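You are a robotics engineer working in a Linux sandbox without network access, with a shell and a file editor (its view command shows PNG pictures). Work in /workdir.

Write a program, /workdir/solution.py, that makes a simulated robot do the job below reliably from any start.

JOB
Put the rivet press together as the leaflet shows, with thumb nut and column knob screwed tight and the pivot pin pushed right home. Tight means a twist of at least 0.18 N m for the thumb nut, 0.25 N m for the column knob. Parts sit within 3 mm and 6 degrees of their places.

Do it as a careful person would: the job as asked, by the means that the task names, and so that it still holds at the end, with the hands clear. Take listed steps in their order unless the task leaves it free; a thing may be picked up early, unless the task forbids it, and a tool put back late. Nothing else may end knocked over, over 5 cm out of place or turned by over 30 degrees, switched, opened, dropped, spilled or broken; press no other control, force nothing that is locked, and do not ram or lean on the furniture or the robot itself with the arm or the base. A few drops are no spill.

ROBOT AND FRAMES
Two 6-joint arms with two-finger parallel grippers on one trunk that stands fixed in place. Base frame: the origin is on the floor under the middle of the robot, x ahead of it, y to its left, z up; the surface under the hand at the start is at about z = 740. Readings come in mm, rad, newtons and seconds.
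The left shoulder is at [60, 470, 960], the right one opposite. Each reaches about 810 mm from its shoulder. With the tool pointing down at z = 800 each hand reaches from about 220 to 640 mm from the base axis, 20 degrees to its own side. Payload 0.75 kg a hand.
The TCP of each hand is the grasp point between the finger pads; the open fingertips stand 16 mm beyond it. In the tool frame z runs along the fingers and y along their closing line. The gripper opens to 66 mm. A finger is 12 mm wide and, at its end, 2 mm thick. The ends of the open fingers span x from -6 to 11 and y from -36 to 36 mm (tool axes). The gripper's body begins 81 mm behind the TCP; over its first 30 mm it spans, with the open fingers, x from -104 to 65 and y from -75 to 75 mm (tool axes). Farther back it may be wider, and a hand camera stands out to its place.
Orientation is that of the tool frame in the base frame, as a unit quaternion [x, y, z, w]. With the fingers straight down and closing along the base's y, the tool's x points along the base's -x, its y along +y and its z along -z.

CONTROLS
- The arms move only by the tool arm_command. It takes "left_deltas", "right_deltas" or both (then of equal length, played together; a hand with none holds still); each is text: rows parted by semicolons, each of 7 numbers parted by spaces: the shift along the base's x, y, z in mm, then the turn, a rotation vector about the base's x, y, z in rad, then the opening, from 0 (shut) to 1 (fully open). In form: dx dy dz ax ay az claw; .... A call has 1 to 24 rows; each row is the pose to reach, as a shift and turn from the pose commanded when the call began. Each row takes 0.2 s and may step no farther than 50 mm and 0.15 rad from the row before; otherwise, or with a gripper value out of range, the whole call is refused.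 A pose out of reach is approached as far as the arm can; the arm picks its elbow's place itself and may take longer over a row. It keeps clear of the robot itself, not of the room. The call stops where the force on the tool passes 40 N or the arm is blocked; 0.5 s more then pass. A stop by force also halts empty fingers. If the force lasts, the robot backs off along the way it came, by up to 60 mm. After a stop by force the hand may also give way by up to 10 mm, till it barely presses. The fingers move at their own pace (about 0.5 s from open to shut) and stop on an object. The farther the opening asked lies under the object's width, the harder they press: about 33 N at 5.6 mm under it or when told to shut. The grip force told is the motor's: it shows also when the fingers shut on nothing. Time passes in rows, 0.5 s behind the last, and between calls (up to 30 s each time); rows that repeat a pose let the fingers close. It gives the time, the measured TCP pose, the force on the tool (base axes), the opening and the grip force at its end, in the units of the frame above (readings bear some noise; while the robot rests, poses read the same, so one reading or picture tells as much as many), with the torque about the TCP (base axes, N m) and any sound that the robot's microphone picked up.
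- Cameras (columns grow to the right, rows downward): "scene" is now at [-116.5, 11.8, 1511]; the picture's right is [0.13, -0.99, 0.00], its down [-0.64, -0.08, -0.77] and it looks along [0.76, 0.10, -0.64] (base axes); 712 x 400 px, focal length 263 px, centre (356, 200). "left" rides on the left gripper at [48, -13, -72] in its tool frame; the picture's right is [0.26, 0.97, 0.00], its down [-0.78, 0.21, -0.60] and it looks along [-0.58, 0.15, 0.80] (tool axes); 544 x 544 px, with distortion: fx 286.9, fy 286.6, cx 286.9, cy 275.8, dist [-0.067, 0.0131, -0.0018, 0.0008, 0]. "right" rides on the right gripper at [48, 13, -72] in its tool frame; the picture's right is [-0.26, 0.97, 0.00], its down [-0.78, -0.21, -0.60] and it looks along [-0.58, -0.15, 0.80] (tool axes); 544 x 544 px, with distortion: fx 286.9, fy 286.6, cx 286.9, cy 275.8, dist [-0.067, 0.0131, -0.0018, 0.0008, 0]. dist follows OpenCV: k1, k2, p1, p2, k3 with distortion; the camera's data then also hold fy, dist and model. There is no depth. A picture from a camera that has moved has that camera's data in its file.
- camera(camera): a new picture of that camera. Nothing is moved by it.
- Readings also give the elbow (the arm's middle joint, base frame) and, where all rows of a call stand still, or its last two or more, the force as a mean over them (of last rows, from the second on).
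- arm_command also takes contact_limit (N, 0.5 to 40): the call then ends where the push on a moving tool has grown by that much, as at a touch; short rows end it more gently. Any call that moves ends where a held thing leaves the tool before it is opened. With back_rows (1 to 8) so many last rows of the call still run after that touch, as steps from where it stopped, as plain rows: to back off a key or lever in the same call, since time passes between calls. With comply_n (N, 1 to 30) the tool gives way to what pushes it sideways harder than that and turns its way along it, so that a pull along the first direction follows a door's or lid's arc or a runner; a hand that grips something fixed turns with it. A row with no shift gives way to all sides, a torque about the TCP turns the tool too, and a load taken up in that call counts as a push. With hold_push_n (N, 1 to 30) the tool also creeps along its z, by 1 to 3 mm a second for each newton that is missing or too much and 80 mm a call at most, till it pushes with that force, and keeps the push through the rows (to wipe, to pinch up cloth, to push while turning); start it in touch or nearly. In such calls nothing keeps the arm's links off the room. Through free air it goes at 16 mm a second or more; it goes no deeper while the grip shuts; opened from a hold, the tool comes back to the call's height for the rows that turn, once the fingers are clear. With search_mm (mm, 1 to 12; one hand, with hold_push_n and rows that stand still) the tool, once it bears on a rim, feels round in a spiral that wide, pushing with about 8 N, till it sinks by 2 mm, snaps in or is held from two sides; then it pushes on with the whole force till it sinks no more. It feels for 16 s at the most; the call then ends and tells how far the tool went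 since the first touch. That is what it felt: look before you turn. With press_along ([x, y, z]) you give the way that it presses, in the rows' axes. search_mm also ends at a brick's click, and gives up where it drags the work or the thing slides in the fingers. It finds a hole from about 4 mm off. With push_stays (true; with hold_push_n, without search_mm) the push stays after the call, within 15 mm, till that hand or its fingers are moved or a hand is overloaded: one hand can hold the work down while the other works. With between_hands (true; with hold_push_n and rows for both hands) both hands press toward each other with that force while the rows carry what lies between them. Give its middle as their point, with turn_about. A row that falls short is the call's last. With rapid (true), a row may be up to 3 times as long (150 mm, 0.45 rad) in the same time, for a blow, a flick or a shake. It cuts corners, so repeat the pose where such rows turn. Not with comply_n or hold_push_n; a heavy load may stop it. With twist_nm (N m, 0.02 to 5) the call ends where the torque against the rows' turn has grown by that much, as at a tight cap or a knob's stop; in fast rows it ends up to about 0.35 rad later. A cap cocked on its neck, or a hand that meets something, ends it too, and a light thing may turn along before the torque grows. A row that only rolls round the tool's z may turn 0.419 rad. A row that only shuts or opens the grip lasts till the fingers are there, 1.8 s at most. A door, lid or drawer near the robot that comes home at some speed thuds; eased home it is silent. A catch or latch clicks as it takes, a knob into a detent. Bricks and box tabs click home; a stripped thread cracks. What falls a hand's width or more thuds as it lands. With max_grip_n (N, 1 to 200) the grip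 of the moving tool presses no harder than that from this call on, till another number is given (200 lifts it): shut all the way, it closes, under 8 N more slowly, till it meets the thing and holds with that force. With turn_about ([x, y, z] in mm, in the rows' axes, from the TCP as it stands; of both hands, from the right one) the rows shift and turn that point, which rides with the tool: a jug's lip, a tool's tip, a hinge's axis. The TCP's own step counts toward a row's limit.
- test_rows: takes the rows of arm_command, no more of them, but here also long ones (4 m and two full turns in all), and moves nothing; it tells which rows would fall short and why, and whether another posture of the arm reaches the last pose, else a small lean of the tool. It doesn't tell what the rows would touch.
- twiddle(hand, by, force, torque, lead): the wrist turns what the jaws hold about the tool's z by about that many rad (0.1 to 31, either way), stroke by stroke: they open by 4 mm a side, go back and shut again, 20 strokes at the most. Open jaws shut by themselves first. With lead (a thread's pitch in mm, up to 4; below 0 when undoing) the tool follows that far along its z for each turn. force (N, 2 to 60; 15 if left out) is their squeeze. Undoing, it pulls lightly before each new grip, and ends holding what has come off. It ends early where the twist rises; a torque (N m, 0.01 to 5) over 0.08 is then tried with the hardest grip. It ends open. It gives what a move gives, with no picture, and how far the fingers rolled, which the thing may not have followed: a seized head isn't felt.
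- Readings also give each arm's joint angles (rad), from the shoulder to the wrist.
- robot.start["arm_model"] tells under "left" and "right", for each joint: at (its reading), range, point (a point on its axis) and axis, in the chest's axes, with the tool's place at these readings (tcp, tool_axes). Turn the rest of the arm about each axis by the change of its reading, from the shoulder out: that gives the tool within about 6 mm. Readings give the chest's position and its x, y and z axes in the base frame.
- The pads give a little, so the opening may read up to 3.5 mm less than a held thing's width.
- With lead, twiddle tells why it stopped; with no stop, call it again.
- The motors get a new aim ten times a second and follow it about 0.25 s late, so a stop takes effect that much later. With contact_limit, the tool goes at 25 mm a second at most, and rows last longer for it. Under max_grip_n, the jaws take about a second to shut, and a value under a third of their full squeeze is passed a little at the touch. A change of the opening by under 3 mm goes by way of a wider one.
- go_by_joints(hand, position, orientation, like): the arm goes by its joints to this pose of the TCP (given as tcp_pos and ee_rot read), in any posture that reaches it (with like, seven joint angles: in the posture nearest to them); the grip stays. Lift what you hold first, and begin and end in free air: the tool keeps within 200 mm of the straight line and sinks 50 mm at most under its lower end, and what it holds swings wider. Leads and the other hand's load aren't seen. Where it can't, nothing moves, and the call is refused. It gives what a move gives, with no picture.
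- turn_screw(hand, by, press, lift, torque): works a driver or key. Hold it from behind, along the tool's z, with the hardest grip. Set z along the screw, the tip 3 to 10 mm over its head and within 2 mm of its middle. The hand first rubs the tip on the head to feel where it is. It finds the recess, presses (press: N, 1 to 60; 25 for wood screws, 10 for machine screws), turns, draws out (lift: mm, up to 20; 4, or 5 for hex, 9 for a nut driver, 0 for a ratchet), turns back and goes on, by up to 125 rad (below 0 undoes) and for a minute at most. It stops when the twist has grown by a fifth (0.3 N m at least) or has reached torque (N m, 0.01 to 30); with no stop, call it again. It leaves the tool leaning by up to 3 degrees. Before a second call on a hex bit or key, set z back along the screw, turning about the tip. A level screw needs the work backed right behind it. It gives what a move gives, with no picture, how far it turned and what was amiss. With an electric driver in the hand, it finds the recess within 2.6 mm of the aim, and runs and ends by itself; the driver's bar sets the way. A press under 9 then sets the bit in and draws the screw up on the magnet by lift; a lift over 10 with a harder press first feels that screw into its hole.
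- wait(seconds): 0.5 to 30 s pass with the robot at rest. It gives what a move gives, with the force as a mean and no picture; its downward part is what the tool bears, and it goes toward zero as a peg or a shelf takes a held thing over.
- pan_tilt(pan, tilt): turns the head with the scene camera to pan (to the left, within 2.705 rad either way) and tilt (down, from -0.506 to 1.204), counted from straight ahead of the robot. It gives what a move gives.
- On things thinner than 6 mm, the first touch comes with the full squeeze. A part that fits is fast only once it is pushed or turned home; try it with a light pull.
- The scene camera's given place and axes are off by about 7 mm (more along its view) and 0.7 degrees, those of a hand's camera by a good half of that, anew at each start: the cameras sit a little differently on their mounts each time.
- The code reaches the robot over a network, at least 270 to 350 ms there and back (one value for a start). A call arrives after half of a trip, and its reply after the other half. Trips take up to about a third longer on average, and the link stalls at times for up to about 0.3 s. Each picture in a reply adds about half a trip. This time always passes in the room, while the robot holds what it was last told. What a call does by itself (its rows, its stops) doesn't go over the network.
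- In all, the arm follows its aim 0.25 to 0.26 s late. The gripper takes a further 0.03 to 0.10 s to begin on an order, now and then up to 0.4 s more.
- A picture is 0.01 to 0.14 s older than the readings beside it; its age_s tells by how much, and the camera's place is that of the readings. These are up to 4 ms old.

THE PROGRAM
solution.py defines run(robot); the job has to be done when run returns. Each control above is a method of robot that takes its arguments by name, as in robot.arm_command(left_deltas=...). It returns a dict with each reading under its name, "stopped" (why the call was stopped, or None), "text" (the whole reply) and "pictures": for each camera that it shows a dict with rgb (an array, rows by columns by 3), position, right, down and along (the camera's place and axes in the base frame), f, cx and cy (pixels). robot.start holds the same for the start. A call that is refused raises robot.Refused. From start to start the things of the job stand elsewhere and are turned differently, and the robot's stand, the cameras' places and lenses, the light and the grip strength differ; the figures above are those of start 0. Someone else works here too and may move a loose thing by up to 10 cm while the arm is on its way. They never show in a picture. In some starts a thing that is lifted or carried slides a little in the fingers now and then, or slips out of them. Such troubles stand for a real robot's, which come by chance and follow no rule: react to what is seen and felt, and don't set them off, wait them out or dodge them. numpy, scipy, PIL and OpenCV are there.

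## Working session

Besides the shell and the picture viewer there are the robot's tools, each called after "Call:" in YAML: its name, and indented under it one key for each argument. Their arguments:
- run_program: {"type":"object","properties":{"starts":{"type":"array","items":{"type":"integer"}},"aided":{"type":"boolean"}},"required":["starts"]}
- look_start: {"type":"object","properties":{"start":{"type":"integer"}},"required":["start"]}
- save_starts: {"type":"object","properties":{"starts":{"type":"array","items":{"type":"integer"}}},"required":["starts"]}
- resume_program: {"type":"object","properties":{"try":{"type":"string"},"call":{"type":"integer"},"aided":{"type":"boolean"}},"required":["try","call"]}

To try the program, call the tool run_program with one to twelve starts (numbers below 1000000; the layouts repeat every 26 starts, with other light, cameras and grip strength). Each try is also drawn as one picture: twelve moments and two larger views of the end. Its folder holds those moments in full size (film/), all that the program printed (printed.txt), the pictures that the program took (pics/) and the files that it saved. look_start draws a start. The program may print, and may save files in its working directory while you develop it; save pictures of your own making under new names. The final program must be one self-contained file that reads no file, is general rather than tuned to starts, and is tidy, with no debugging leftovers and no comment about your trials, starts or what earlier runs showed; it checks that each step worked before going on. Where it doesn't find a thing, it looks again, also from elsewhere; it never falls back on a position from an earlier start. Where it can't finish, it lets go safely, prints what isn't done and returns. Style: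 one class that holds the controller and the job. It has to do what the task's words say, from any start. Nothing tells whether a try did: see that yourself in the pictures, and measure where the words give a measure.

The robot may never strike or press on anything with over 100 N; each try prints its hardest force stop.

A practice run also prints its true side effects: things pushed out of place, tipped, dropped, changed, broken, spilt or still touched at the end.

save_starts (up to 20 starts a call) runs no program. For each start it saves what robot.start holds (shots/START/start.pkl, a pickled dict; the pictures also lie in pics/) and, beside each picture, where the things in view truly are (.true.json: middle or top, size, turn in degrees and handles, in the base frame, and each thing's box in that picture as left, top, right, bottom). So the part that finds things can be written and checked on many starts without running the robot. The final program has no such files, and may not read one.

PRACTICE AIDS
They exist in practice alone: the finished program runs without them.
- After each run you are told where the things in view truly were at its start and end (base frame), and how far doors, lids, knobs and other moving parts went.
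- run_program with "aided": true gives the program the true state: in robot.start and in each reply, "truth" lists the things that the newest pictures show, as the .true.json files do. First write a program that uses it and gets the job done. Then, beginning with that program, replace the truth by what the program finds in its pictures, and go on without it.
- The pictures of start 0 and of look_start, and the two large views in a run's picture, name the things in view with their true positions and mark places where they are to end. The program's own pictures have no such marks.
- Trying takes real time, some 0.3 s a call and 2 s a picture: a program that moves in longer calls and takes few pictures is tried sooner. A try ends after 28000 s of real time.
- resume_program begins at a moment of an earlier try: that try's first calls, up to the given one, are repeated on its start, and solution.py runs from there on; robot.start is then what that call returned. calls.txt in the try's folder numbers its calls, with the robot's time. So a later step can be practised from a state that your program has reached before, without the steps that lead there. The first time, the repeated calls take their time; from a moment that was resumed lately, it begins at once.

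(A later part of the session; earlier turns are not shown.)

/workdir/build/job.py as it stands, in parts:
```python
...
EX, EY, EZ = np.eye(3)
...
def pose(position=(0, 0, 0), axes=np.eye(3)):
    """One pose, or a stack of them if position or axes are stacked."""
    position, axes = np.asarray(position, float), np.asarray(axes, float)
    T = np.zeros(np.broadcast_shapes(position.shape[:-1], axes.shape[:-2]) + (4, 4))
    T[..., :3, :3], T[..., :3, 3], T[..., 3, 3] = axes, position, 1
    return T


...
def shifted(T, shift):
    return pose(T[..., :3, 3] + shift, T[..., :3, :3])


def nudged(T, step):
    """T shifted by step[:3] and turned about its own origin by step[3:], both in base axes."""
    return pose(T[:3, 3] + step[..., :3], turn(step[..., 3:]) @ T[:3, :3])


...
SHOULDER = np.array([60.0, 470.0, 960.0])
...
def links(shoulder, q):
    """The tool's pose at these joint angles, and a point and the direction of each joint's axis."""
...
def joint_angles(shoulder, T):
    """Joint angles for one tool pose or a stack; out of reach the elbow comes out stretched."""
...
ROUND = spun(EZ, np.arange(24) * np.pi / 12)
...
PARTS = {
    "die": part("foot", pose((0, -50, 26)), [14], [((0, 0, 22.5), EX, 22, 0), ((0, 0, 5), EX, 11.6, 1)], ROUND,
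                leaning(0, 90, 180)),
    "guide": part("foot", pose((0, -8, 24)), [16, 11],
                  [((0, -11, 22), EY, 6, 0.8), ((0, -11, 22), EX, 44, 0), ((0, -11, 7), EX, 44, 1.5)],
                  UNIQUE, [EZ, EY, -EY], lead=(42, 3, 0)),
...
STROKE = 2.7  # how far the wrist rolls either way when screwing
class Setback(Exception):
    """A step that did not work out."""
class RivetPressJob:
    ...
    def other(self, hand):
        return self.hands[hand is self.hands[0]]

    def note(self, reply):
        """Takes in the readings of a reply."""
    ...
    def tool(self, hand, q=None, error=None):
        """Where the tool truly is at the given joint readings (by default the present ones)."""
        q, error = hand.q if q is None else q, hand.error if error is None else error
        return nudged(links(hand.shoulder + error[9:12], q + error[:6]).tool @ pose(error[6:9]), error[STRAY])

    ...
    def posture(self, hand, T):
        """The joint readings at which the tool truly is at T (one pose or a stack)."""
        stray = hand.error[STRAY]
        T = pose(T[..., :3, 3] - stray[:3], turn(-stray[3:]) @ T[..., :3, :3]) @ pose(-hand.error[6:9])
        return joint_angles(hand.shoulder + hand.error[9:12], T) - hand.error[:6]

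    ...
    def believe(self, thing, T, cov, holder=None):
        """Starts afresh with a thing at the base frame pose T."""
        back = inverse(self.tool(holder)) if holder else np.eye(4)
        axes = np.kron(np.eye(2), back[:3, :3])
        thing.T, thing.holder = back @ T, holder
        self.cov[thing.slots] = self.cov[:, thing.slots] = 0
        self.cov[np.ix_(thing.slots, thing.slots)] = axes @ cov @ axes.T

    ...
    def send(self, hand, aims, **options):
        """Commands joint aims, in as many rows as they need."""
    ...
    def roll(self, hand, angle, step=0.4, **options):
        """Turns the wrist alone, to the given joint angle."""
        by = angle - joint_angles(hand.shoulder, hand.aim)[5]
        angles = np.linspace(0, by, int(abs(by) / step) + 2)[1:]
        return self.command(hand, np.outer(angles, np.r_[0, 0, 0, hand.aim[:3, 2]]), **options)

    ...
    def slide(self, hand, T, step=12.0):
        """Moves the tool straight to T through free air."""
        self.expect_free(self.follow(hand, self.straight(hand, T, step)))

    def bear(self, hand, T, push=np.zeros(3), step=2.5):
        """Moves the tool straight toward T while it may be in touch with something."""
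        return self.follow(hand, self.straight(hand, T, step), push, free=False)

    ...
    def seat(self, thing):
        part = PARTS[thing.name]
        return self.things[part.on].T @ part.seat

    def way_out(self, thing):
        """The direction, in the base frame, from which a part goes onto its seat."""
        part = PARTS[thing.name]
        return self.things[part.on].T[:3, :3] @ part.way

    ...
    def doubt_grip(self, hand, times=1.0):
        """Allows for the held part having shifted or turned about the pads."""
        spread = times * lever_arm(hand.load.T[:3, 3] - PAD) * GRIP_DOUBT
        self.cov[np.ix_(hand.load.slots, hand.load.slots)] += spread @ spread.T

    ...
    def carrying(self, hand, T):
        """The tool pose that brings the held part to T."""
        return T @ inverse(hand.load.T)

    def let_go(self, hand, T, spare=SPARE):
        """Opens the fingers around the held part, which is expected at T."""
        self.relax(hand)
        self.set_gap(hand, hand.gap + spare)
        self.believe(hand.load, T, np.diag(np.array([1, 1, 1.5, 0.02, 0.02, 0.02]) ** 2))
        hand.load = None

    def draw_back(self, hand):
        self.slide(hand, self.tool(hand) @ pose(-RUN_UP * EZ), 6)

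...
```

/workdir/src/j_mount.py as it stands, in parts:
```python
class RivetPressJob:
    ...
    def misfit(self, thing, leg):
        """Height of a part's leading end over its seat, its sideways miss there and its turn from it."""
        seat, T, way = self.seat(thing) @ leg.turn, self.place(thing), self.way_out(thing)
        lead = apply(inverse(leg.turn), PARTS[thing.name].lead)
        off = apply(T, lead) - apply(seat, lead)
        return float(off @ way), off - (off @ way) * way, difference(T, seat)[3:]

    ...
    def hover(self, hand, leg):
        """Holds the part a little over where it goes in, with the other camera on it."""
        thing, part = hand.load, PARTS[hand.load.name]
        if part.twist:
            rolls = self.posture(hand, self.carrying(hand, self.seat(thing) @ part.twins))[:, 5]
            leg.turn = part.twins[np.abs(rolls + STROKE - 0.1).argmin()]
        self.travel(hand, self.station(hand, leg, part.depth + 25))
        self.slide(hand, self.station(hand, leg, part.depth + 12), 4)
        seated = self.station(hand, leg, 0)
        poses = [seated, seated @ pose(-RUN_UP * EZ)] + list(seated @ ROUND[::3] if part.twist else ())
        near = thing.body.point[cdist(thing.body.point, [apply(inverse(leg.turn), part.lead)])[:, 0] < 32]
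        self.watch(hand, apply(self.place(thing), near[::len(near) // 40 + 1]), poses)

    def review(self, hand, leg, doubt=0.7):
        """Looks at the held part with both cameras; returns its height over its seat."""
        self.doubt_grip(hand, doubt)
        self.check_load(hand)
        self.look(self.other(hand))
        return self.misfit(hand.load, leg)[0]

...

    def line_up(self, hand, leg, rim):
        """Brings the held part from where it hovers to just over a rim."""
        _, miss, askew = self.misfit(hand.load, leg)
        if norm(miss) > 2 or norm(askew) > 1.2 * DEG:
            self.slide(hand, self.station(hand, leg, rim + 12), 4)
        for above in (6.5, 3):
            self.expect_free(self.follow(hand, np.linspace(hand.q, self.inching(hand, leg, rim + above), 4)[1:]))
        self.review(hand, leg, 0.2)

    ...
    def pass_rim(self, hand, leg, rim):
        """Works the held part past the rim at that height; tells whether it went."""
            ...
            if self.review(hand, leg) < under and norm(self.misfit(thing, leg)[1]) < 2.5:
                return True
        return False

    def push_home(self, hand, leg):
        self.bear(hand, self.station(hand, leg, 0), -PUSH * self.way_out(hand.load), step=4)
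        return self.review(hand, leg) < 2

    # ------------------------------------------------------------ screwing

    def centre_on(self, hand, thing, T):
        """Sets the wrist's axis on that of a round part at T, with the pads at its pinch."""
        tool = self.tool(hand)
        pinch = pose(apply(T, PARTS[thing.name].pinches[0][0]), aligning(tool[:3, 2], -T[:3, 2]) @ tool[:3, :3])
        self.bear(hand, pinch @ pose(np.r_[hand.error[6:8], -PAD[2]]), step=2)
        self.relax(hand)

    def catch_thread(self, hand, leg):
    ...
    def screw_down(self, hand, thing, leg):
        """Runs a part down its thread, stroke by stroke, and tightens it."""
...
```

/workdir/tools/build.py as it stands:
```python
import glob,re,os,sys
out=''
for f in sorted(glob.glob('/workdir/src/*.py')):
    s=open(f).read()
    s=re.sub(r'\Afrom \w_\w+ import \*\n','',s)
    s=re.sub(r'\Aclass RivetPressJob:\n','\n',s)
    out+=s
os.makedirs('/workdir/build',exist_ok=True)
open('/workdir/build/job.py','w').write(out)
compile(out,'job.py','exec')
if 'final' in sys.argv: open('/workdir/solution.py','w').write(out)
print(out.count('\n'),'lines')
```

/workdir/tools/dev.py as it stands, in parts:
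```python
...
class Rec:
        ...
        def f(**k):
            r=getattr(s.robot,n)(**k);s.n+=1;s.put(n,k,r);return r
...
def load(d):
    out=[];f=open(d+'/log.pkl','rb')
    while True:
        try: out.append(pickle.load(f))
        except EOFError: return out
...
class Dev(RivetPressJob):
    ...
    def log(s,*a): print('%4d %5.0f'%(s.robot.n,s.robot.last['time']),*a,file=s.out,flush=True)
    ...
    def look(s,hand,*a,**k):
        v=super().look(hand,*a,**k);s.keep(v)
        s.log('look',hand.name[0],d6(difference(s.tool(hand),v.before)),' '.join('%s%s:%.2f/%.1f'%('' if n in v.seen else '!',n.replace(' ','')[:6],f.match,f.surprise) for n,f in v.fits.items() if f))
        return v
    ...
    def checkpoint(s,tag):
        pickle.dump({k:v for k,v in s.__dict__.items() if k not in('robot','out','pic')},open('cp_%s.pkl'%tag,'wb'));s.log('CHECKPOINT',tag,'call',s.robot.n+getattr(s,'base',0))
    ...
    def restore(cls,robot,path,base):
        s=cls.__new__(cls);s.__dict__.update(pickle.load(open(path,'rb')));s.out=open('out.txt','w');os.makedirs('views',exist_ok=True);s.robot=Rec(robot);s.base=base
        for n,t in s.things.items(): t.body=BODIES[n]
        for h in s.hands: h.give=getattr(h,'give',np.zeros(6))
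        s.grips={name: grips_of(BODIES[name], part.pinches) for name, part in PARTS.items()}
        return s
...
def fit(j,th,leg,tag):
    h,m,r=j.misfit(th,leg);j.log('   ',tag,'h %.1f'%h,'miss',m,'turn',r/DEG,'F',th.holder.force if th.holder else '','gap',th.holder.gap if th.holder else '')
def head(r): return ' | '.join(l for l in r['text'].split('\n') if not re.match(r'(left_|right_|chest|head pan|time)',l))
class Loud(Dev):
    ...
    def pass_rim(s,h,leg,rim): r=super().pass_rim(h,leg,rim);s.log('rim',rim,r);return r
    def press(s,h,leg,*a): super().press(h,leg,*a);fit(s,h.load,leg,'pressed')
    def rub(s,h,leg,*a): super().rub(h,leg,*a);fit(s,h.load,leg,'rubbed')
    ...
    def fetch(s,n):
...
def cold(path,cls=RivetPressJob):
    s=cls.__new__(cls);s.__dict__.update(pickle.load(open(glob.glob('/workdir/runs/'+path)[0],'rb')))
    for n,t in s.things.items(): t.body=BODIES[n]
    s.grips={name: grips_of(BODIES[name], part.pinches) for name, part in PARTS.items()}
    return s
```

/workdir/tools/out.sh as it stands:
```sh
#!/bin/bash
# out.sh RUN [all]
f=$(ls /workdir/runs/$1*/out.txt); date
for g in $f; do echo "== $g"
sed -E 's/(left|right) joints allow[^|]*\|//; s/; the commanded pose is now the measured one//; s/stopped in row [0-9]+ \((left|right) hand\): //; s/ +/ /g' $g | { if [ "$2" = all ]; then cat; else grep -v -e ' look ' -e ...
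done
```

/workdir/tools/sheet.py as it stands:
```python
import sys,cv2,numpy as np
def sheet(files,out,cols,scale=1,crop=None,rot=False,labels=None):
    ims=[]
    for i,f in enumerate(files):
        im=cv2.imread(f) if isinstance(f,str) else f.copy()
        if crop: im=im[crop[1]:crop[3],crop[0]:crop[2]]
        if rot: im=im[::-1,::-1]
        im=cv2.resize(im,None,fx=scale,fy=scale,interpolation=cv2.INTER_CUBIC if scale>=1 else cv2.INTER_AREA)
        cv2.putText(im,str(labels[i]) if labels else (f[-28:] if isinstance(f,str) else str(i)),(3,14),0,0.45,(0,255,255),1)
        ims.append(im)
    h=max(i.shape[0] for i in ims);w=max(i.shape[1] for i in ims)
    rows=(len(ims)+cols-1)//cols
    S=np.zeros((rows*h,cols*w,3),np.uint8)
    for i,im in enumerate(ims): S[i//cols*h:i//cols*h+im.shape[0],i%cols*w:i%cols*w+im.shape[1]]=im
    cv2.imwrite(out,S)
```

```bash
cd /workdir && cat > tools/jq.py <<'E'
import sys;sys.path[:0]=['/workdir/tools']
from dev import *
# jq.py RUN checkpoint-glob hand a b : joint-level view of aims and readings
j=cold(sys.argv[2]);h=j.hands[sys.argv[3]=='r'];a,b=int(sys.argv[4]),int(sys.argv[5])
L=load(glob.glob('/workdir/runs/%s*'%sys.argv[1])[0])
aim=h.aim.copy();q0=h.q;qa0=joint_angles(h.shoulder,aim)
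for i,(n,k,r) in enumerate(L[:b+1]):
    if n=='go_by_joints' and k['hand']==h.name: aim=pose(k['position'],Rotation.from_quat(k['orientation']).as_matrix());rows=[]
    elif n=='arm_command' and h.name+'_deltas' in k:
        rows=np.array([x.split() for x in k[h.name+'_deltas'].split(';')],float);aim=nudged(aim,rows[-1,:6])
    else: continue
    read=pose(r[h.name+'_tcp_pos'],Rotation.from_quat(r[h.name+'_ee_rot']).as_matrix())
    q=joint_angles(h.shoulder,read);qa=joint_angles(h.shoulder,aim)
    if i>=a: print(i,len(rows),'daim',(qa-qa0)*1000,'dq',(q-q0)*1000,'aim-q',(qa-q)*1000,'q2 %.2f'%q[2],'F',r[h.name+'_ft_force'],head(r)[:50])
    q0,qa0=q,qa
E
python3 tools/jq.py 034 '031*/cp_knob.pkl' l 0 76
```

```text
1 11 daim [    0.      0.     -0.     -0.      0.  -4064.9] dq [   -1.9    -6.9    11.8     0.9   -10.5 -4058.1] aim-q [  0.4 -36.  -13.8  -1.6   5.  -13.2] q2 0.60 F [5.2, -5.9, 0.9] left joints allow a turn about the tool's z of: [5
4 8 daim [  16.4  -42.4   67.6  -14.9  -40.7 -118.3] dq [  11.9  -28.    60.2   -8.5  -38.2 -127.4] aim-q [  5.  -50.4  -6.4  -8.1   2.6  -4.2] q2 0.66 F [7.0, -8.7, 0.7] left joints allow a turn about the tool's z of: [5
5 3 daim [-3.9 44.6 -6.7 13.1  7.6  2.1] dq [ 1.4  1.9  2.4  6.5  3.3 -1.2] aim-q [ -0.3  -7.8 -15.5  -1.5   6.9  -0.9] q2 0.67 F [1.2, -1.8, 1.0] left joints allow a turn about the tool's z of: [5
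6 3 daim [  1.4   7.2   2.4 -16.7 -11.7  -1.2] dq [  0.2  11.6 -13.  -15.2  -4.1   2.4] aim-q [  0.9 -12.1  -0.1  -3.   -0.7  -4.5] q2 0.65 F [-1.2, 0.3, 1.0] left joints allow a turn about the tool's z of: [5
9 3 daim [  0.2   9.5 -13.   13.5   5.8   2.4] dq [-0.7  0.9 -0.3 10.2 -0.4 -0.4] aim-q [  1.8  -3.5 -12.8   0.3   5.5  -1.7] q2 0.65 F [0.3, -0.4, 1.3] left joints allow a turn about the tool's z of: [5
10 2 daim [-0.   5.7  3.  -6.4  6.7  0. ] dq [ 1.  10.3 -7.9 -6.9 10.3  1. ] aim-q [ 0.7 -8.2 -1.9  0.7  1.9 -2.7] q2 0.65 F [-1.5, 1.2, -0.1] left joints allow a turn about the tool's z of: [5
11 24 daim [ 0.3  2.6 -8.2 -1.1 -0.6  0.6] dq [-0.3  7.9 -7.6  2.6  6.4 -0.1] aim-q [  1.4 -13.5  -2.5  -3.   -5.2  -2. ] q2 0.64 F [-1.9, 1.6, 5.1] left joints allow a turn about the tool's z of: [5
14 8 daim [  5.1 -55.7 -28.7  -2.   31.6  -8.9] dq [  3.1 -20.7 -19.9  -1.5  19.8  -6.9] aim-q [  3.4 -48.5 -11.4  -3.5   6.6  -4.1] q2 0.62 F [5.5, -6.3, -0.1] left joints allow a turn about the tool's z of: [5
17 3 daim [-9.2 43.7  7.2 11.4  5.7 -2.1] dq [-1.7  6.2  3.1  3.9 10.3 -7. ] aim-q [ -4.1 -11.1  -7.2   4.1   2.    0.9] q2 0.62 F [-5.2, 6.4, -2.7] left joints allow a turn about the tool's z of: [5
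18 3 daim [  4.1   9.6  -6.8  -9.3 -13.1   0.6] dq [-0.5 11.9 -9.5 -1.9 -2.9  2. ] aim-q [  0.5 -13.4  -4.6  -3.3  -8.1  -0.5] q2 0.61 F [-4.4, 5.6, -1.1] left joints allow a turn about the tool's z of: [5
19 3 daim [-0.5  9.  -9.5  7.7 -0.1  2. ] dq [  0.4   9.3 -12.5   2.6  -8.6   0.4] aim-q [ -0.4 -13.7  -1.6   1.8   0.3   1.1] q2 0.60 F [2.2, -3.9, 2.2] left joints allow a turn about the tool's z of: [5
22 3 daim [  0.4  12.3 -12.4  -8.   14.4   0.4] dq [-1.2  0.8 15.5 -0.7 -4.1 -1.9] aim-q [  1.2  -2.3 -29.6  -5.4  18.8   3.4] q2 0.62 F [2.2, -2.9, 1.3] left joints allow a turn about the tool's z of: [5
23 2 daim [ 3.8  5.7 -4.  -0.4  4.1  1.6] dq [  1.5  12.3 -19.9  -4.5  18.8   2. ] aim-q [  3.6  -8.9 -13.7  -1.3   4.1   3. ] q2 0.60 F [-2.7, 3.3, 0.1] left joints allow a turn about the tool's z of: [5
24 24 daim [-3.6  0.   2.6 -0.8 -1.3 -1.5] dq [-1.6  4.8 -5.4  1.   5.   0.2] aim-q [  1.6 -13.6  -5.7  -3.2  -2.1   1.3] q2 0.59 F [-4.0, 4.6, -0.4] left joints allow a turn about the tool's z of: [5
27 7 daim [  4.1 -54.4 -28.6   6.3  27.8   6.5] dq [  3.3 -13.4 -34.3   1.8  31.5   4.1] aim-q [  2.3 -54.7  -0.1   1.3  -5.8   3.7] q2 0.56 F [-1.4, 1.5, -3.2] left joints allow a turn about the tool's z of: [5
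30 3 daim [-10.9   1.8  11.9   8.7  -3.4  -5.5] dq [-7.5 -5.5 15.  10.1 -9.1  0.2] aim-q [ -1.1 -47.3  -3.1  -0.2  -0.1  -2.1] q2 0.57 F [6.0, -6.3, -0.6] left joints allow a turn about the tool's z of: [5
31 3 daim [ 3.1 52.3 -8.1  4.7  0.   2.2] dq [ 0.7 11.7  1.   0.2 -4.6  0.1] aim-q [  1.3  -6.8 -12.3   4.4   4.5  -0. ] q2 0.57 F [-4.2, 4.6, -1.0] left joints allow a turn about the tool's z of: [5
32 3 daim [0.7 9.6 1.1 2.1 0.9 0.1] dq [0.3 9.  3.9 5.2 0.5 0.3] aim-q [  1.7  -6.2 -15.2   1.3   4.9  -0.2] q2 0.58 F [-4.0, 5.5, -0.5] left joints allow a turn about the tool's z of: [5
35 3 daim [ 0.3  5.   3.9 -8.7 -9.2  0.3] dq [ 1.2  6.8 -8.9 -3.9  1.3 -0.6] aim-q [ 0.7 -8.  -2.3 -3.5 -5.5  0.7] q2 0.57 F [-6.5, 8.0, 1.2] left joints allow a turn about the tool's z of: [5
36 2 daim [ -3.4 -33.   10.7   5.7  -0.1   0. ] dq [-0.1 -1.9  4.  -0.  -2.1 -0.3] aim-q [ -2.5 -39.    4.3   2.2  -3.6   1. ] q2 0.57 F [6.3, -6.0, 4.8] left joints allow a turn about the tool's z of: [5
37 24 daim [  4.4  39.5 -12.7  -8.8   3.6  -0.9] dq [  2.3   6.1 -11.7  -5.8   4.2  -0.7] aim-q [-0.4 -5.6  3.3 -0.8 -4.2  0.8] q2 0.56 F [2.9, -2.3, 12.4] left joints allow a turn about the tool's z of: [5
40 24 daim [  2.3   6.6 -11.7  -5.4  14.   -0.7] dq [ -0.9  10.  -11.5  -4.1  10.9   1.9] aim-q [ 2.8 -9.   3.2 -2.1 -1.1 -1.8] q2 0.55 F [2.7, -5.6, 12.2] left joints allow a turn about the tool's z of: [5
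43 7 daim [  3.8 -47.9 -44.    6.8  33.6   2.1] dq [  6.   -3.6 -34.5  -0.8  33.5  -0.4] aim-q [  0.6 -53.4  -6.4   5.4  -1.    0.6] q2 0.51 F [-1.1, 0.9, -2.9] left joints allow a turn about the tool's z of: [5
46 3 daim [  1.4  55.3  -4.9 -17.2   0.2  -0.5] dq [ 0.4  7.2  0.6 -6.7 -5.2  2. ] aim-q [  1.6  -5.4 -11.8  -5.1   4.5  -1.9] q2 0.51 F [-3.7, 4.4, -0.5] left joints allow a turn about the tool's z of: [5
47 3 daim [ 0.4  6.6  0.6 -1.6  4.1  2. ] dq [ 0.2  8.2  2.2 -2.6  1.4 -0.4] aim-q [  1.8  -7.  -13.4  -4.1   7.2   0.5] q2 0.52 F [-6.0, 5.3, -0.8] left joints allow a turn about the tool's z of: [5
50 3 daim [ 0.2  3.8  2.2 -0.  -7.3 -0.4] dq [  0.2   8.6 -16.2  -0.4   9.6   0.6] aim-q [  1.8 -11.7   5.   -3.7  -9.7  -0.4] q2 0.50 F [-6.2, 7.8, 2.7] left joints allow a turn about the tool's z of: [5
51 2 daim [ -0.1 -32.8  10.7   6.1  -0.2  -0. ] dq [ -0.4 -11.8  22.7   1.9 -10.4  -0.7] aim-q [  2.1 -32.6  -7.1   0.5   0.5   0.3] q2 0.52 F [4.7, -6.7, 4.8] left joints allow a turn about the tool's z of: [5
52 24 daim [-0.2 33.3 -1.2 -5.6 -4.5 -0.2] dq [ -0.3   9.2 -17.7   0.5   6.5   0.2] aim-q [  2.1  -8.5   9.3  -5.6 -10.4  -0. ] q2 0.50 F [-6.6, 8.4, 4.8] left joints allow a turn about the tool's z of: [5
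55 24 daim [ -0.3   9.7 -17.7  -0.   14.7   0.2] dq [  1.3   6.5 -12.2  -3.8   4.8   1.1] aim-q [ 0.6 -5.3  3.9 -1.8 -0.5 -0.9] q2 0.49 F [-1.3, 0.7, 6.9] left joints allow a turn about the tool's z of: [5
58 9 daim [  -4.6 -143.2  155.     9.4 -107.6    1.4] dq [ -3.5 -88.5 146.7   8.5 -99.2   2. ] aim-q [ -0.6 -60.   12.2  -0.8  -8.9  -1.5] q2 0.64 F [6.8, -8.4, 1.0] left joints allow a turn about the tool's z of: [5
61 3 daim [  2.5  57.  -23.4   0.    5.7   1.7] dq [ -0.1  14.7 -15.7   1.1   5.3   0.1] aim-q [  2.1 -17.7   4.4  -1.9  -8.5   0. ] q2 0.62 F [-5.2, 6.0, -1.2] left joints allow a turn about the tool's z of: [5
62 3 daim [ -0.1   4.5 -15.7  -3.6  -1.2   0.1] dq [ 0.  -1.6 -1.8 -4.2 -5.6 -0.3] aim-q [  1.9 -11.6  -9.4  -1.4  -4.    0.4] q2 0.62 F [-5.6, 5.8, -1.5] left joints allow a turn about the tool's z of: [5
65 3 daim [  5.2 -73.4  83.2  -2.8 -53.9  -0.4] dq [  4.4 -35.3  78.4  -3.  -58.2   2.9] aim-q [  2.7 -49.7  -4.6  -1.2   0.3  -2.9] q2 0.70 F [6.9, -9.6, 1.2] left joints allow a turn about the tool's z of: [5
66 3 daim [-0.8 44.4 -6.7 -6.2 -4.1  3. ] dq [ -0.4  15.3 -26.5  -4.4  12.4  -1. ] aim-q [  2.3 -20.7  15.3  -3.1 -16.2   1.2] q2 0.67 F [-0.8, 0.4, -0.1] left joints allow a turn about the tool's z of: [5
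67 2 daim [ -0.1 -30.4  10.8  -0.3   0.    2. ] dq [  0.6 -10.4  22.1  -0.7 -18.    1.1] aim-q [  1.6 -40.7   3.9  -2.7   1.8   2.1] q2 0.70 F [7.0, -6.8, 4.0] left joints allow a turn about the tool's z of: [5
68 24 daim [  0.2  36.7 -12.2  -0.7   3.5  -1.9] dq [  0.3   7.4 -14.2   2.2  15.6  -0.4] aim-q [  1.6 -11.3   6.   -5.6 -10.2   0.5] q2 0.68 F [-1.0, 1.4, 6.7] left joints allow a turn about the tool's z of: [5
71 24 daim [  0.3   7.2 -14.3   0.3  19.1  -0.4] dq [ 1.5  5.2 -9.7 -2.   3.9  1.7] aim-q [ 0.3 -9.3  1.4 -3.4  5.  -1.5] q2 0.67 F [5.4, -6.3, 10.4] left joints allow a turn about the tool's z of: [5
74 7 daim [ -8.6 -68.9  16.3  18.5  -2.   -7.6] dq [ -6.  -25.7  19.8  13.1   2.8  -4.4] aim-q [ -2.2 -52.5  -2.1   2.1   0.2  -4.8] q2 0.69 F [7.0, -7.6, 1.0] left joints allow a turn about the tool's z of: [5
```

```bash
cd /workdir && cat tools/kin.py | head -40; python3 - <<'E'
import sys;sys.path[:0]=['/workdir/tools']
from dev import *
np.set_printoptions(precision=4)
L=load(glob.glob('/workdir/runs/034*')[0])
for n,k,r in L[1:2]+L[30:31]:
    for h,s in(('left',1),('right',-1)):
        read=pose(r[h+'_tcp_pos'],Rotation.from_quat(r[h+'_ee_rot']).as_matrix())
        print(h,r[h+'_joint angles'],joint_angles(SHOULDER*(1,s,1),read),r[h+'_tcp_pos'],r[h+'_ee_rot'])
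print(L[30][2]['text'])
E
```

```text
import numpy as np
from scipy.spatial.transform import Rotation as Rot
def Rx(a): c,s=np.cos(a),np.sin(a); return np.array([[1,0,0],[0,c,-s],[0,s,c]])
def Ry(a): c,s=np.cos(a),np.sin(a); return np.array([[c,0,s],[0,1,0],[-s,0,c]])
def Rz(a): c,s=np.cos(a),np.sin(a); return np.array([[c,-s,0],[s,c,0],[0,0,1]])
SIDE={'left':1,'right':-1}
FL=np.array([[0,0,1],[0,1,0],[-1,0,0.]])  # tool axes in last link
LO=np.array([-3.054,-1.815,0.035,-3.054,-1.833,-3.054]);HI=np.array([3.054,1.222,3.107,3.054,2.199,3.054])
def q6(q): return np.array([q[0],q[1],q[3],q[4],q[5],q[6]])
def fk(h,q,frames=False):
    s=SIDE[h];S=np.array([60,470*s,960.])
    R1=Rz(-s*q[0]);R2=R1@Ry(q[1]);E=S+R2@[60,0,300]
    R3=R2@Ry(q[2]-np.pi/2);W=E+R3@[300,0,0]
    R4=R3@Rx(-s*q[3]);R5=R4@Ry(q[4]);R6=R5@Rx(-s*q[5])
    P=W+R6@[199.7,0,0]
    if frames: return P,R6@FL,np.array([S,S,E,W,W,W]),np.array([[0,0,-s],R1[:,1],R1[:,1],-s*R3[:,0],R4[:,1],-s*R5[:,0]])
    return P,R6@FL
def ik(h,p,R):
    s=SIDE[h];S=np.array([60,470*s,960.]);W=np.array(p)-199.7*R[:,2]-S
    a=np.arctan2(W[1],W[0]);r=np.hypot(W[0],W[1]);d=np.linalg.norm(W);L=np.hypot(60,300);o=np.arctan2(60,300)
    if d>604: return None
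    bend=np.arccos((d*d-L*L-300**2)/(2*L*300))
    up=np.arctan2(r,W[2])-np.arctan2(300*np.sin(bend),L+300*np.cos(bend))
    q2=up-o;q3=bend+o
    M=(Rz(a)@Ry(q2+q3-np.pi/2)).T@R@FL.T
    q5=np.arccos(np.clip(M[0,0],-1,1));q4=np.arctan2(M[1,0],-M[2,0]);q66=np.arctan2(M[0,1],M[0,2])
    return np.array([-s*a,q2,q3,-s*q4,q5,-s*q66])
left [0.869, 0.906, 0.0, 0.597, -0.068, 1.642, 2.587] [-0.869   0.9009  0.6045  0.0686  1.6389 -2.5868] [439.2, 42.6, 919.6] [0.758, -0.651, 0.004, -0.034]
right [1.391, 0.456, 0.0, 1.482, -0.822, 1.063, 1.225] [ 1.3918  0.4533  1.4864 -0.8244  1.0603  1.2275] [277.3, 12.5, 949.7] [-0.245, 0.897, -0.031, 0.367]
left [0.859, 0.913, 0.0, 0.569, -0.066, 1.677, 2.717] [-0.8596  0.9114  0.5705  0.0682  1.6769 -2.7192] [441.8, 47.6, 923.8] [0.803, -0.595, -0.001, -0.035]
right [1.391, 0.463, 0.0, 1.485, -0.826, 1.059, 1.227] [ 1.3909  0.4602  1.4879 -0.8236  1.0584  1.2259] [277.5, 12.2, 945.6] [-0.247, 0.897, -0.034, 0.365]
time: 602.1
left_tcp_pos: [441.8, 47.6, 923.8]
left_ee_rot: [0.803, -0.595, -0.001, -0.035]
left_ft_force: [6.0, -6.3, -0.6]
left_torque: [0.02, 0.08, -0.02]
left_finger_gap: 36.7
left_grasp_force: 33.0
left_joint angles: [0.859, 0.913, 0.0, 0.569, -0.066, 1.677, 2.717]
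left_elbow: [239.0, 260.5, 1093.8]
right_tcp_pos: [277.5, 12.2, 945.6]
right_ee_rot: [-0.247, 0.897, -0.034, 0.365]
right_ft_force: [0.0, -0.5, -0.2]
right_torque: [-0.03, 0.08, 0.02]
right_finger_gap: 65.9
right_grasp_force: 0.0
right_joint angles: [1.391, 0.463, 0.0, 1.485, -0.826, 1.059, 1.227]
right_elbow: [94.1, -284.0, 1203.2]
left joints allow a turn about the tool's z of: [5.76, -0.349]
chest position: [-0.2, -0.0, 959.9]
chest axes: [[1.0, 0.0, 0.0], [0.0, 1.0, 0.0], [0.0, 0.0, 1.0]]
head pan, tilt: [0.173, 0.925]
```

```bash
cd /workdir && cat > solution.py <<'E'
import sys;sys.path[:0]=['/workdir/tools']
from dev import *
def run(robot):
    j=Loud.restore(robot,'/workdir/runs/031_start10/cp_knob.pkl',244)
    try:
        h=j.leg.hand;s=h.side
        j.slide(h,shifted(j.tool(h),np.array([-3,3,14.])))
        def rd(): a=j.robot.last[h.name+'_joint angles'];return np.array([-s*a[0],a[1],a[3],-s*a[4],a[5],-s*a[6]])
        def jump(a):
            q0=h.q;r0=rd();t=j.robot.last['time'];h.aim=links(h.shoulder,a).tool
            r=j.note(j.robot.go_by_joints(hand=h.name,position=h.aim[:3,3].tolist(),orientation=Rotation.from_matrix(h.aim[:3,:3]).as_quat().tolist(),like=[-s*a[0],a[1],0,a[2],-s*a[3],a[4],-s*a[5]]))
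            j.log('G dq',(h.q-q0)*1000,'dr',(rd()-r0)*1000,'aim-q',(a-h.q)*1000,'%.1fs'%(r['time']-t),r[h.name+'_ft_force'])
        def rows(a):
            q0=h.q;r0=rd();t=j.robot.last['time'];j.send(h,[a,a]);r=j.robot.last
            j.log('R dq',(h.q-q0)*1000,'dr',(rd()-r0)*1000,'aim-q',(a-h.q)*1000,'%.1fs'%(r['time']-t),r[h.name+'_ft_force'])
        j.log(h.q)
        for f in(jump,rows):
            a=h.q+h.sag+h.give
            f(a);f(a)
            for k,d in((1,20),(1,4),(1,4),(1,4),(4,6),(4,4),(4,-12),(3,8),(3,-14),(2,14),(2,4),(2,-24),(2,-4),(1,-44),(1,-4),(1,-4)):
                a=a+np.eye(6)[k]*d/1000;j.log(k,d);f(a)
    except Exception: j.log(traceback.format_exc());j.checkpoint("fail")
E
```

```text
(no output)
```

Call:
resume_program:
  try: "031_start10"
  call: 244
  aided: true

```text
start 10: the program ran to its end; ended at 598 s after 37 calls; force stops 0; side effects: press knob is still touched; picture: runs/035_start10/film.png
truly, at the start (base frame, mm): press foot middle [392.0, 72.0, 805.0], turned -117.0 degrees; brass die middle [408.0, 409.0, 754.0], turned 76.0 degrees; edge guide middle [383.0, 278.0, 756.0], turned -150.0 degrees; column spacer middle [467.0, 459.0, 781.0], turned -45.0 degrees; press head middle [607.0, 81.0, 784.0], turned -12.0 degrees; return spring middle [543.0, -99.0, 762.0], turned 127.0 degrees; press ram middle [496.0, -362.0, 785.0], turned -4.0 degrees; press lever middle [543.0, -245.0, 785.0], turned -90.0 degrees; pivot pin middle [478.0, -159.0, 765.0], turned 156.0 degrees; thumb nut middle [512.0, 250.0, 767.0], turned 138.0 degrees; column knob middle [569.0, 365.0, 764.0], turned 52.0 degrees; die board middle [554.0, 352.0, 750.0], turned -91.0 degrees; ram board middle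 [543.0, -170.0, 759.0], turned -90.0 degrees; leaflet middle [802.0, 151.0, 873.0], turned -89.0 degrees
truly, at the end (base frame, mm): press foot middle [392.0, 72.0, 805.0], turned -117.0 degrees; brass die middle [347.0, 95.0, 780.0], turned 34.0 degrees; edge guide middle [385.0, 76.0, 780.0], turned -116.0 degrees; column spacer middle [441.0, 47.0, 796.0], turned -27.0 degrees; press head middle [393.0, 72.0, 871.0], turned -117.0 degrees; return spring middle [543.0, -99.0, 762.0], turned 127.0 degrees; press ram middle [496.0, -362.0, 785.0], turned -4.0 degrees; press lever middle [543.0, -245.0, 785.0], turned -90.0 degrees; pivot pin middle [478.0, -159.0, 765.0], turned 156.0 degrees; thumb nut middle [369.0, 37.0, 790.0], turned -16.0 degrees; column knob middle [440.0, 42.0, 917.0], turned -71.0 degrees; ram board middle [543.0, -170.0, 759.0], turned -90.0 degrees; die board middle [554.0, 352.0, 750.0], turned -91.0 degrees; leaflet middle [802.0, 151.0, 873.0], turned -89.0 degrees
```

```bash
cd /workdir && tools/out.sh 035 | awk '{ if (NF==4) printf "%s %s: ", $3,$4; else print }'
```

```text
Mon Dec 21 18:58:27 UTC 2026
== /workdir/runs/035_start10/out.txt
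 1 555 [-0.9 0.9 0.6 0.1 1.7 1.5]
 2 556 G dq [ 0.1 -4.6 4.5 3.2 -3. 0.3] dr [ 0. 0. -3. 3. 6. 0.] aim-q [ 0. -21.3 -27.5 -2.1 11.6 -3.1] 1.1s [-1.8, 1.9, -1.2]
 3 557 G dq [-0.1 0.8 -2.5 0. 1.7 0. ] dr [ 0. 0. 0. 0. -2. 0.] aim-q [ 0.1 -22.1 -25. -2.1 9.8 -3.1] 1.1s [-0.6, 1.5, -1.3]
1 20:  4 558 G dq [-0.1 0.7 -2.1 0. 1.3 -0. ] dr [ 0. 0. -2. 0. 2. 0.] aim-q [ 0.2 -2.8 -22.9 -2.1 8.5 -3.1] 1.1s [-4.2, 5.0, -1.5]
1 4:  5 559 G dq [ 0.3 3.1 -5.9 -1.2 -1. 0.3] dr [ 0. 0. 0. 0. -6. 0.] aim-q [ -0.1 -1.9 -17. -0.9 9.5 -3.4] 1.1s [1.3, -2.0, 0.8]
1 4:  6 560 G dq [ 0.2 6.6 -1.8 -1.5 4.1 0. ] dr [ 0. 5. 0. -1. 2. 0.] aim-q [ -0.3 -4.5 -15.2 0.6 5.4 -3.4] 1.1s [-2.5, 2.3, -0.3]
1 4:  7 561 G dq [-0.5 5.1 3.4 1.7 -2.8 -0.8] dr [ 0. 9. -3. 1. 4. 0.] aim-q [ 0.3 -5.6 -18.6 -1.2 8.2 -2.6] 1.0s [-5.9, 7.4, -1.7]
4 6:  8 562 G dq [ 0.2 -1.8 2.9 -0.1 5.3 0.4] dr [0. 0. 0. 0. 7. 0.] aim-q [ 0. -3.8 -21.5 -1.1 8.9 -2.9] 1.2s [-5.9, 6.8, -0.6]
4 4:  9 564 G dq [ 0.1 0.9 6.7 0.6 -5.7 1.5] dr [ 0. 0. 8. 2. -7. 0.] aim-q [ -0.1 -4.7 -28.1 -1.7 18.6 -4.5] 1.1s [2.6, -3.0, 1.0]
4 -12:  10 565 G dq [ -0. 9.8 -25.6 -3.1 12.6 -1.1] dr [ 0. 7. -19. -3. 8. 0.] aim-q [ -0.1 -14.5 -2.5 1.4 -5.9 -3.4] 1.1s [-6.1, 7.5, -2.1]
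3 8:  11 566 G dq [-0.3 0.2 3.4 5.1 -7.3 -0.3] dr [ 0. 0. 2. 3. -7. 0.] aim-q [ 0.2 -14.8 -5.9 4.3 1.4 -3.1] 1.1s [0.4, 0.1, -0.1]
3 -14:  12 567 G dq [ 0.7 -2.3 4.4 -7.1 2.1 0.1] dr [ 0. 2. 0. -5. 6. 0.] aim-q [ -0.4 -12.5 -10.3 -2.6 -0.8 -3.2] 1.1s [-5.4, 7.0, -1.2]
2 14:  13 568 G dq [-0.3 0.6 5.9 -2.1 0.5 -0.7] dr [ 0. 0. 7. -4. 0. 0.] aim-q [ -0.1 -13.1 -2.2 -0.6 -1.2 -2.5] 1.1s [-3.7, 4.5, -1.2]
2 4:  14 569 G dq [ 0.3 1.2 -2. -1.3 3.2 0.3] dr [0. 0. 0. 0. 1. 0.] aim-q [ -0.4 -14.3 3.8 0.7 -4.5 -2.8] 1.2s [0.8, -0.8, 1.7]
2 -24:  15 570 G dq [-0.4 0.3 -7.9 -0.3 -7. -0.4] dr [ 0. 0. -11. -1. -7. 0.] aim-q [ -0. -14.6 -12.3 1.1 2.5 -2.5] 1.1s [-6.5, 7.5, -2.5]
2 -4:  16 571 G dq [ 0.4 0.3 -13.1 -1.1 8.9 0.9] dr [ 0. 1. -14. 0. 11. 0.] aim-q [ -0.4 -15. -3.3 2.2 -6.4 -3.4] 1.1s [-6.3, 7.4, -2.6]
1 -44:  17 572 G dq [ -0.4 3.5 -16. 3.3 9.4 -1.2] dr [ 0. 0. -8. 1. 5. 0.] aim-q [ -0. -62.5 12.7 -1.1 -15.8 -2.2] 1.1s [-1.5, 2.3, -2.5]
1 -4:  18 574 G dq [ -0.1 -19.1 21.4 0.9 -19.3 -0.8] dr [ 0. -17. 17. 2. -17. 0.] aim-q [ 0.1 -47.4 -8.7 -2. 3.5 -1.5] 1.1s [7.8, -8.2, 1.2]
1 -4:  19 575 G dq [ 0.1 -0.5 -1.6 0.6 4. 2.2] dr [ 0. 0. -2. 0. 5. 0.] aim-q [ 0. -50.8 -7.1 -2.7 -0.5 -3.6] 1.1s [-1.5, 0.9, -3.0]
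 20 576 R dq [ 0.3 -0.6 -7.5 0.8 3.6 0.8] dr [ 0. 0. -7. 4. 3. 0.] aim-q [ -0.2 -25.3 -15.5 0.4 4.9 -3.6] 1.3s [1.1, -1.4, 0.4]
 21 577 R dq [ 0. 0.1 -0.5 0. 0.4 0. ] dr [0. 0. 0. 0. 0. 0.] aim-q [ -0.2 -25.4 -15. 0.4 4.4 -3.6] 1.3s [2.3, -1.6, 0.0]
1 20:  22 578 R dq [-0.5 -1.1 1.4 1.3 -2.8 -0.5] dr [ 0. 0. -1. 0. -1. 0.] aim-q [ 0.3 -4.3 -16.4 -0.9 7.3 -3.1] 1.2s [1.3, -0.4, 0.8]
1 4:  23 580 R dq [-0.4 8.2 -4.8 -2.2 9.9 -2.3] dr [ 0. 7. -4. -4. 8. 0.] aim-q [ 0.7 -8.6 -11.6 1.3 -2.6 -0.9] 1.4s [-4.6, 8.0, -2.3]
1 4:  24 581 R dq [ 0.5 -1.9 3.7 0.1 -8.1 0.1] dr [ 0. 0. 2. 0. -7. 0.] aim-q [ 0.3 -2.6 -15.3 1.2 5.5 -1. ] 1.2s [1.4, -2.3, 1.5]
1 4:  25 582 R dq [ 0.2 2.5 -0.1 0.6 -0.5 0.1] dr [0. 2. 0. 2. 0. 0.] aim-q [ 0.1 -1.2 -15.2 0.6 6. -1.1] 1.3s [-0.5, 0.4, 0.5]
4 6:  26 584 R dq [-0.2 1.2 -1. -1.3 2.3 -0.3] dr [ 0. 0. 0. -2. 2. 0.] aim-q [ 0.3 -2.4 -14.2 1.9 9.7 -0.9] 1.3s [-1.4, 1.9, -0.4]
4 4:  27 585 R dq [ 0.7 1.6 -2.5 -1.3 3.3 0.7] dr [0. 0. 0. 0. 0. 0.] aim-q [ -0.4 -4. -11.7 3.2 10.4 -1.6] 1.3s [-3.3, 1.0, 1.1]
4 -12:  28 586 R dq [-0.4 7.6 -2.3 2.4 2.4 -0.2] dr [ 0. 12. -9. 0. 7. 0.] aim-q [ -0. -11.6 -9.4 0.9 -4. -1.3] 1.3s [-6.8, 7.6, -2.5]
3 8:  29 588 R dq [-0.2 -0.7 1.9 3.9 -2.3 -0.7] dr [0. 0. 0. 5. 0. 0.] aim-q [ 0.2 -10.8 -11.3 5. -1.7 -0.6] 1.3s [-4.0, 4.1, -0.4]
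3 -14:  30 589 R dq [ 0.1 1. 2. -3.8 -8.2 2. ] dr [ 0. 0. 5. -3. -10. 0.] aim-q [ 0.1 -11.8 -13.3 -5.3 6.5 -2.6] 1.4s [0.6, -1.2, 0.6]
2 14:  31 590 R dq [-0.1 3.5 -1.3 -2.8 9.2 -0.2] dr [ 0. 2. 0. -4. 8. 0.] aim-q [ 0.2 -15.3 2. -2.5 -2.7 -2.4] 1.3s [2.3, -2.7, 1.1]
2 4:  32 592 R dq [ -0.1 -0.2 14.8 -0.8 -10.1 -0.9] dr [ 0. 0. 16. 0. -10. 0.] aim-q [ 0.3 -15.1 -8.8 -1.7 7.4 -1.5] 1.3s [-0.8, 0.7, 0.0]
2 -24:  33 593 R dq [ -0.3 1.7 -31.8 0.5 11.2 -0.8] dr [ 0. 3. -36. 0. 14. 0.] aim-q [ 0.6 -16.8 -1. -2.2 -3.8 -0.7] 1.3s [-5.5, 6.7, -2.8]
2 -4:  34 594 R dq [ 0. -1. 6.5 -3.1 -8.7 1.1] dr [ 0. -2. 8. -3. -11. 0.] aim-q [ 0.6 -15.8 -11.4 0.9 5. -1.8] 1.3s [2.1, -3.7, 1.5]
1 -44:  35 595 R dq [ 1.2 2. -21.7 -1.1 15.8 0.4] dr [ 0. 2. -22. 2. 16. 0.] aim-q [ -0.7 -61.8 10.2 2. -10.8 -2.2] 1.3s [-1.2, 1.9, -3.3]
1 -4:  36 597 R dq [-1.2 -7.1 2. 4. -2.4 1.2] dr [ 0. -9. 5. 0. -4. 0.] aim-q [ 0.6 -58.7 8.2 -2. -8.4 -3.3] 1.3s [5.6, -7.1, 0.6]
1 -4:  37 598 R dq [ 0.3 -8.4 5.4 -0.5 -5.3 0.2] dr [ 0. -7. 2. 1. -3. 0.] aim-q [ 0.2 -54.3 2.8 -1.5 -3.1 -3.5] 1.3s [7.4, -8.4, 1.4]
```

```bash
cd /workdir
python3 - <<'E'
s=open('src/j_mount.py').read()
s=s.replace('''    def line_up(self, hand, leg, rim):
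        """Brings the held part from where it hovers to just over a rim."""
        _, miss, askew = self.misfit(hand.load, leg)
''','''    def line_up(self, hand, leg):
        """Brings the held part from where it hovers to just over its first rim."""
        rim = PARTS[hand.load.name].depth
        self.review(hand, leg, 0.3)
        _, miss, askew = self.misfit(hand.load, leg)
''')
s=s.replace('''        if part.twist:
            rolls = self.posture(hand, self.carrying(hand, self.seat(thing) @ part.twins))[:, 5]
            leg.turn = part.twins[np.abs(rolls + STROKE - 0.1).argmin()]
''','''        if part.twist:
            rolls = self.posture(hand, self.carrying(hand, self.seat(thing) @ part.twins))[:, 5]
            leg.turn = part.twins[np.abs(rolls + STROKE - 0.1).argmin()]
''')
s=s.replace('''    # ------------------------------------------------------------ screwing
''','''    def insert(self, hand, leg):
        """Works the held part onto its seat or its thread, backing off and lining up anew where it does not go."""
        part = PARTS[hand.load.name]
        for _ in range(7):
            self.line_up(hand, leg)
            if (all(self.pass_rim(hand, leg, rim) for rim in part.rims)
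                    and (self.catch_thread if part.twist else self.push_home)(hand, leg)):
                return
            rise = part.depth + 12 - self.misfit(hand.load, leg)[0]
            self.bear(hand, shifted(self.tool(hand), rise * self.way_out(hand.load)), step=4)
            if part.twist:
                self.roll(hand, 0.1 - STROKE)
        raise Setback("it does not go in")

    def mount(self, hand, leg):
        """Sets the held part on its seat, screws it down if it has a thread, and takes the hand away."""
        thing = hand.load
        self.hover(hand, leg)
        self.insert(hand, leg)
        if PARTS[thing.name].twist:
            self.screw_down(hand, thing, leg)
        else:
            self.let_go(hand, self.seat(thing) @ leg.turn)
        self.draw_back(hand)

    # ------------------------------------------------------------ screwing
''')
open('src/j_mount.py','w').write(s)
s=open('tools/dev.py').read()
s=s.replace("    def press(s,h,leg,*a)","""    def insert(s,h,leg): s.leg=leg;s.checkpoint(h.load.name.replace(' ',''));s.log('q',h.q);super().insert(h,leg)
    def push_home(s,h,leg): r=super().push_home(h,leg);s.log('home',r);return r
    def catch_thread(s,h,leg): r=super().catch_thread(h,leg);s.log('thread',r);return r
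    def done(s,th,leg):
        h=leg.hand;s.look(h);s.look(s.other(h));fit(s,th,leg,'done');s.checkpoint(th.name.replace(' ','')+'_done')
    def press(s,h,leg,*a)""")
open('tools/dev.py','w').write(s)
E
python3 tools/build.py
cat > solution.py <<'E'
import sys;sys.path[:0]=['/workdir/tools']
from dev import *
def run(robot):
    j=Loud.restore(robot,'/workdir/runs/031_start10/cp_knob.pkl',244)
    try:
        f=j.things['foot'];j.believe(f,shifted(f.T,(740-f.T[2,3])*EZ),np.diag(np.array([1,1,.2,.002,.002,.01])**2))
        th=j.things['knob'];leg=j.leg;h=leg.hand
        j.roll(h,-STROKE+.1);rolls=j.posture(h,j.carrying(h,j.seat(th)@ROUND))[:,5];leg.turn=ROUND[np.abs(rolls+STROKE-.1).argmin()];j.doubt_grip(h)
        j.insert(h,leg);j.screw_down(h,th,leg);j.draw_back(h);j.done(th,leg)
        for n in('spring','ram','lever','pin'):
            leg=j.fetch(n);j.mount(leg.hand,leg);j.done(j.things[n],leg)
    except Exception: j.log(traceback.format_exc());j.checkpoint("fail")
E
```

```text
1528 lines
```

Call:
resume_program:
  try: "031_start10"
  call: 244
  aided: true

```text
start 10: the program ran to its end; ended at 675 s after 63 calls; force stops 0; side effects: none; picture: runs/036_start10/film.png
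truly, at the start (base frame, mm): press foot middle [392.0, 72.0, 805.0], turned -117.0 degrees; brass die middle [408.0, 409.0, 754.0], turned 76.0 degrees; edge guide middle [383.0, 278.0, 756.0], turned -150.0 degrees; column spacer middle [467.0, 459.0, 781.0], turned -45.0 degrees; press head middle [607.0, 81.0, 784.0], turned -12.0 degrees; return spring middle [543.0, -99.0, 762.0], turned 127.0 degrees; press ram middle [496.0, -362.0, 785.0], turned -4.0 degrees; press lever middle [543.0, -245.0, 785.0], turned -90.0 degrees; pivot pin middle [478.0, -159.0, 765.0], turned 156.0 degrees; thumb nut middle [512.0, 250.0, 767.0], turned 138.0 degrees; column knob middle [569.0, 365.0, 764.0], turned 52.0 degrees; die board middle [554.0, 352.0, 750.0], turned -91.0 degrees; ram board middle [543.0, -170.0, 759.0], turned -90.0 degrees; leaflet middle [802.0, 151.0, 873.0], turned -89.0 degrees
truly, at the end (base frame, mm): press foot middle [392.0, 72.0, 805.0], turned -116.0 degrees; brass die middle [348.0, 95.0, 780.0], turned 34.0 degrees; edge guide middle [385.0, 76.0, 780.0], turned -116.0 degrees; column spacer middle [442.0, 48.0, 796.0], turned -26.0 degrees; press head middle [393.0, 72.0, 871.0], turned -116.0 degrees; return spring middle [543.0, -99.0, 762.0], turned 127.0 degrees; press ram middle [496.0, -362.0, 785.0], turned -4.0 degrees; press lever middle [543.0, -245.0, 785.0], turned -90.0 degrees; pivot pin middle [478.0, -159.0, 765.0], turned 156.0 degrees; thumb nut middle [369.0, 37.0, 790.0], turned -16.0 degrees; column knob middle [442.0, 48.0, 879.0], turned 77.0 degrees; ram board middle [543.0, -170.0, 759.0], turned -90.0 degrees; die board middle [554.0, 352.0, 750.0], turned -91.0 degrees; leaflet middle [802.0, 151.0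, 873.0], turned -89.0 degrees
```

```bash
cd /workdir && tools/out.sh 036
```

```text
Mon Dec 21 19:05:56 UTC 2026
== /workdir/runs/036_start10/out.txt
 1 556 CHECKPOINT knob call 245
 1 556 q [-0.9 0.9 0.6 0.1 1.6 -2.6]
 3 556 (22.0 [-2.4 -3.1 0. ]) true (880.0, 1) h 21.3 miss [-2.1 -5.1 0. ] turn [ 0.9 -0.4 -8.1] F [ 1.9 -2. -0.4] gap 36.7
 8 563 (14.2 [ 0.5 -0.8 0. ]) true (873.0, 0) h 14.0 miss [ 0.1 -1.4 0. ] turn [ 0.2 0.5 -0.2] F [-6.5 6.5 -1.2] gap 36.7
 10 568 pressed h 10.6 miss [ 1.6 -1.1 0. ] turn [ 0.4 0.3 -0.2] F [ 2.2 -2.8 8.6] gap 36.7
 11 574 rubbed h 8.1 miss [-0.2 -0.7 0. ] turn [ 0.7 0.7 -0.1] F [ 0.6 -0.9 10.4] gap 36.7
 13 574 (8.1 [-0.2 -0.7 0. ]) true (868.0, 0) h 8.3 miss [-0.1 -1. 0. ] turn [ 0.4 0.3 -0.1] F [ 0.6 -0.9 10.4] gap 36.7
 13 574 rim 10 True
 18 582 (7.5 [-0.1 -1. 0. ]) true (867.0, 0) h 7.6 miss [-0. -1.1 0. ] turn [ 0.4 -0.1 49.7] F [ -6.7 8. -14.8] gap 36.7
 18 582 thread True
 26 598 STOP the torque grew by the amount asked
 39 623 STOP the torque grew by the amount asked
 46 634 STOP the held thing left the tool
 63 675 Traceback (most recent call last):
 File "solution.py", line 9, in run
 j.insert(h,leg);j.screw_down(h,th,leg);j.draw_back(h);j.done(th,leg)
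 ~~~~~~~~~~~~^^^^^^^^^^
 File "/workdir/build/job.py", line 1512, in screw_down
 raise Setback("the fingers lost it")
job.Setback: the fingers lost it

 63 675 CHECKPOINT fail call 307
```

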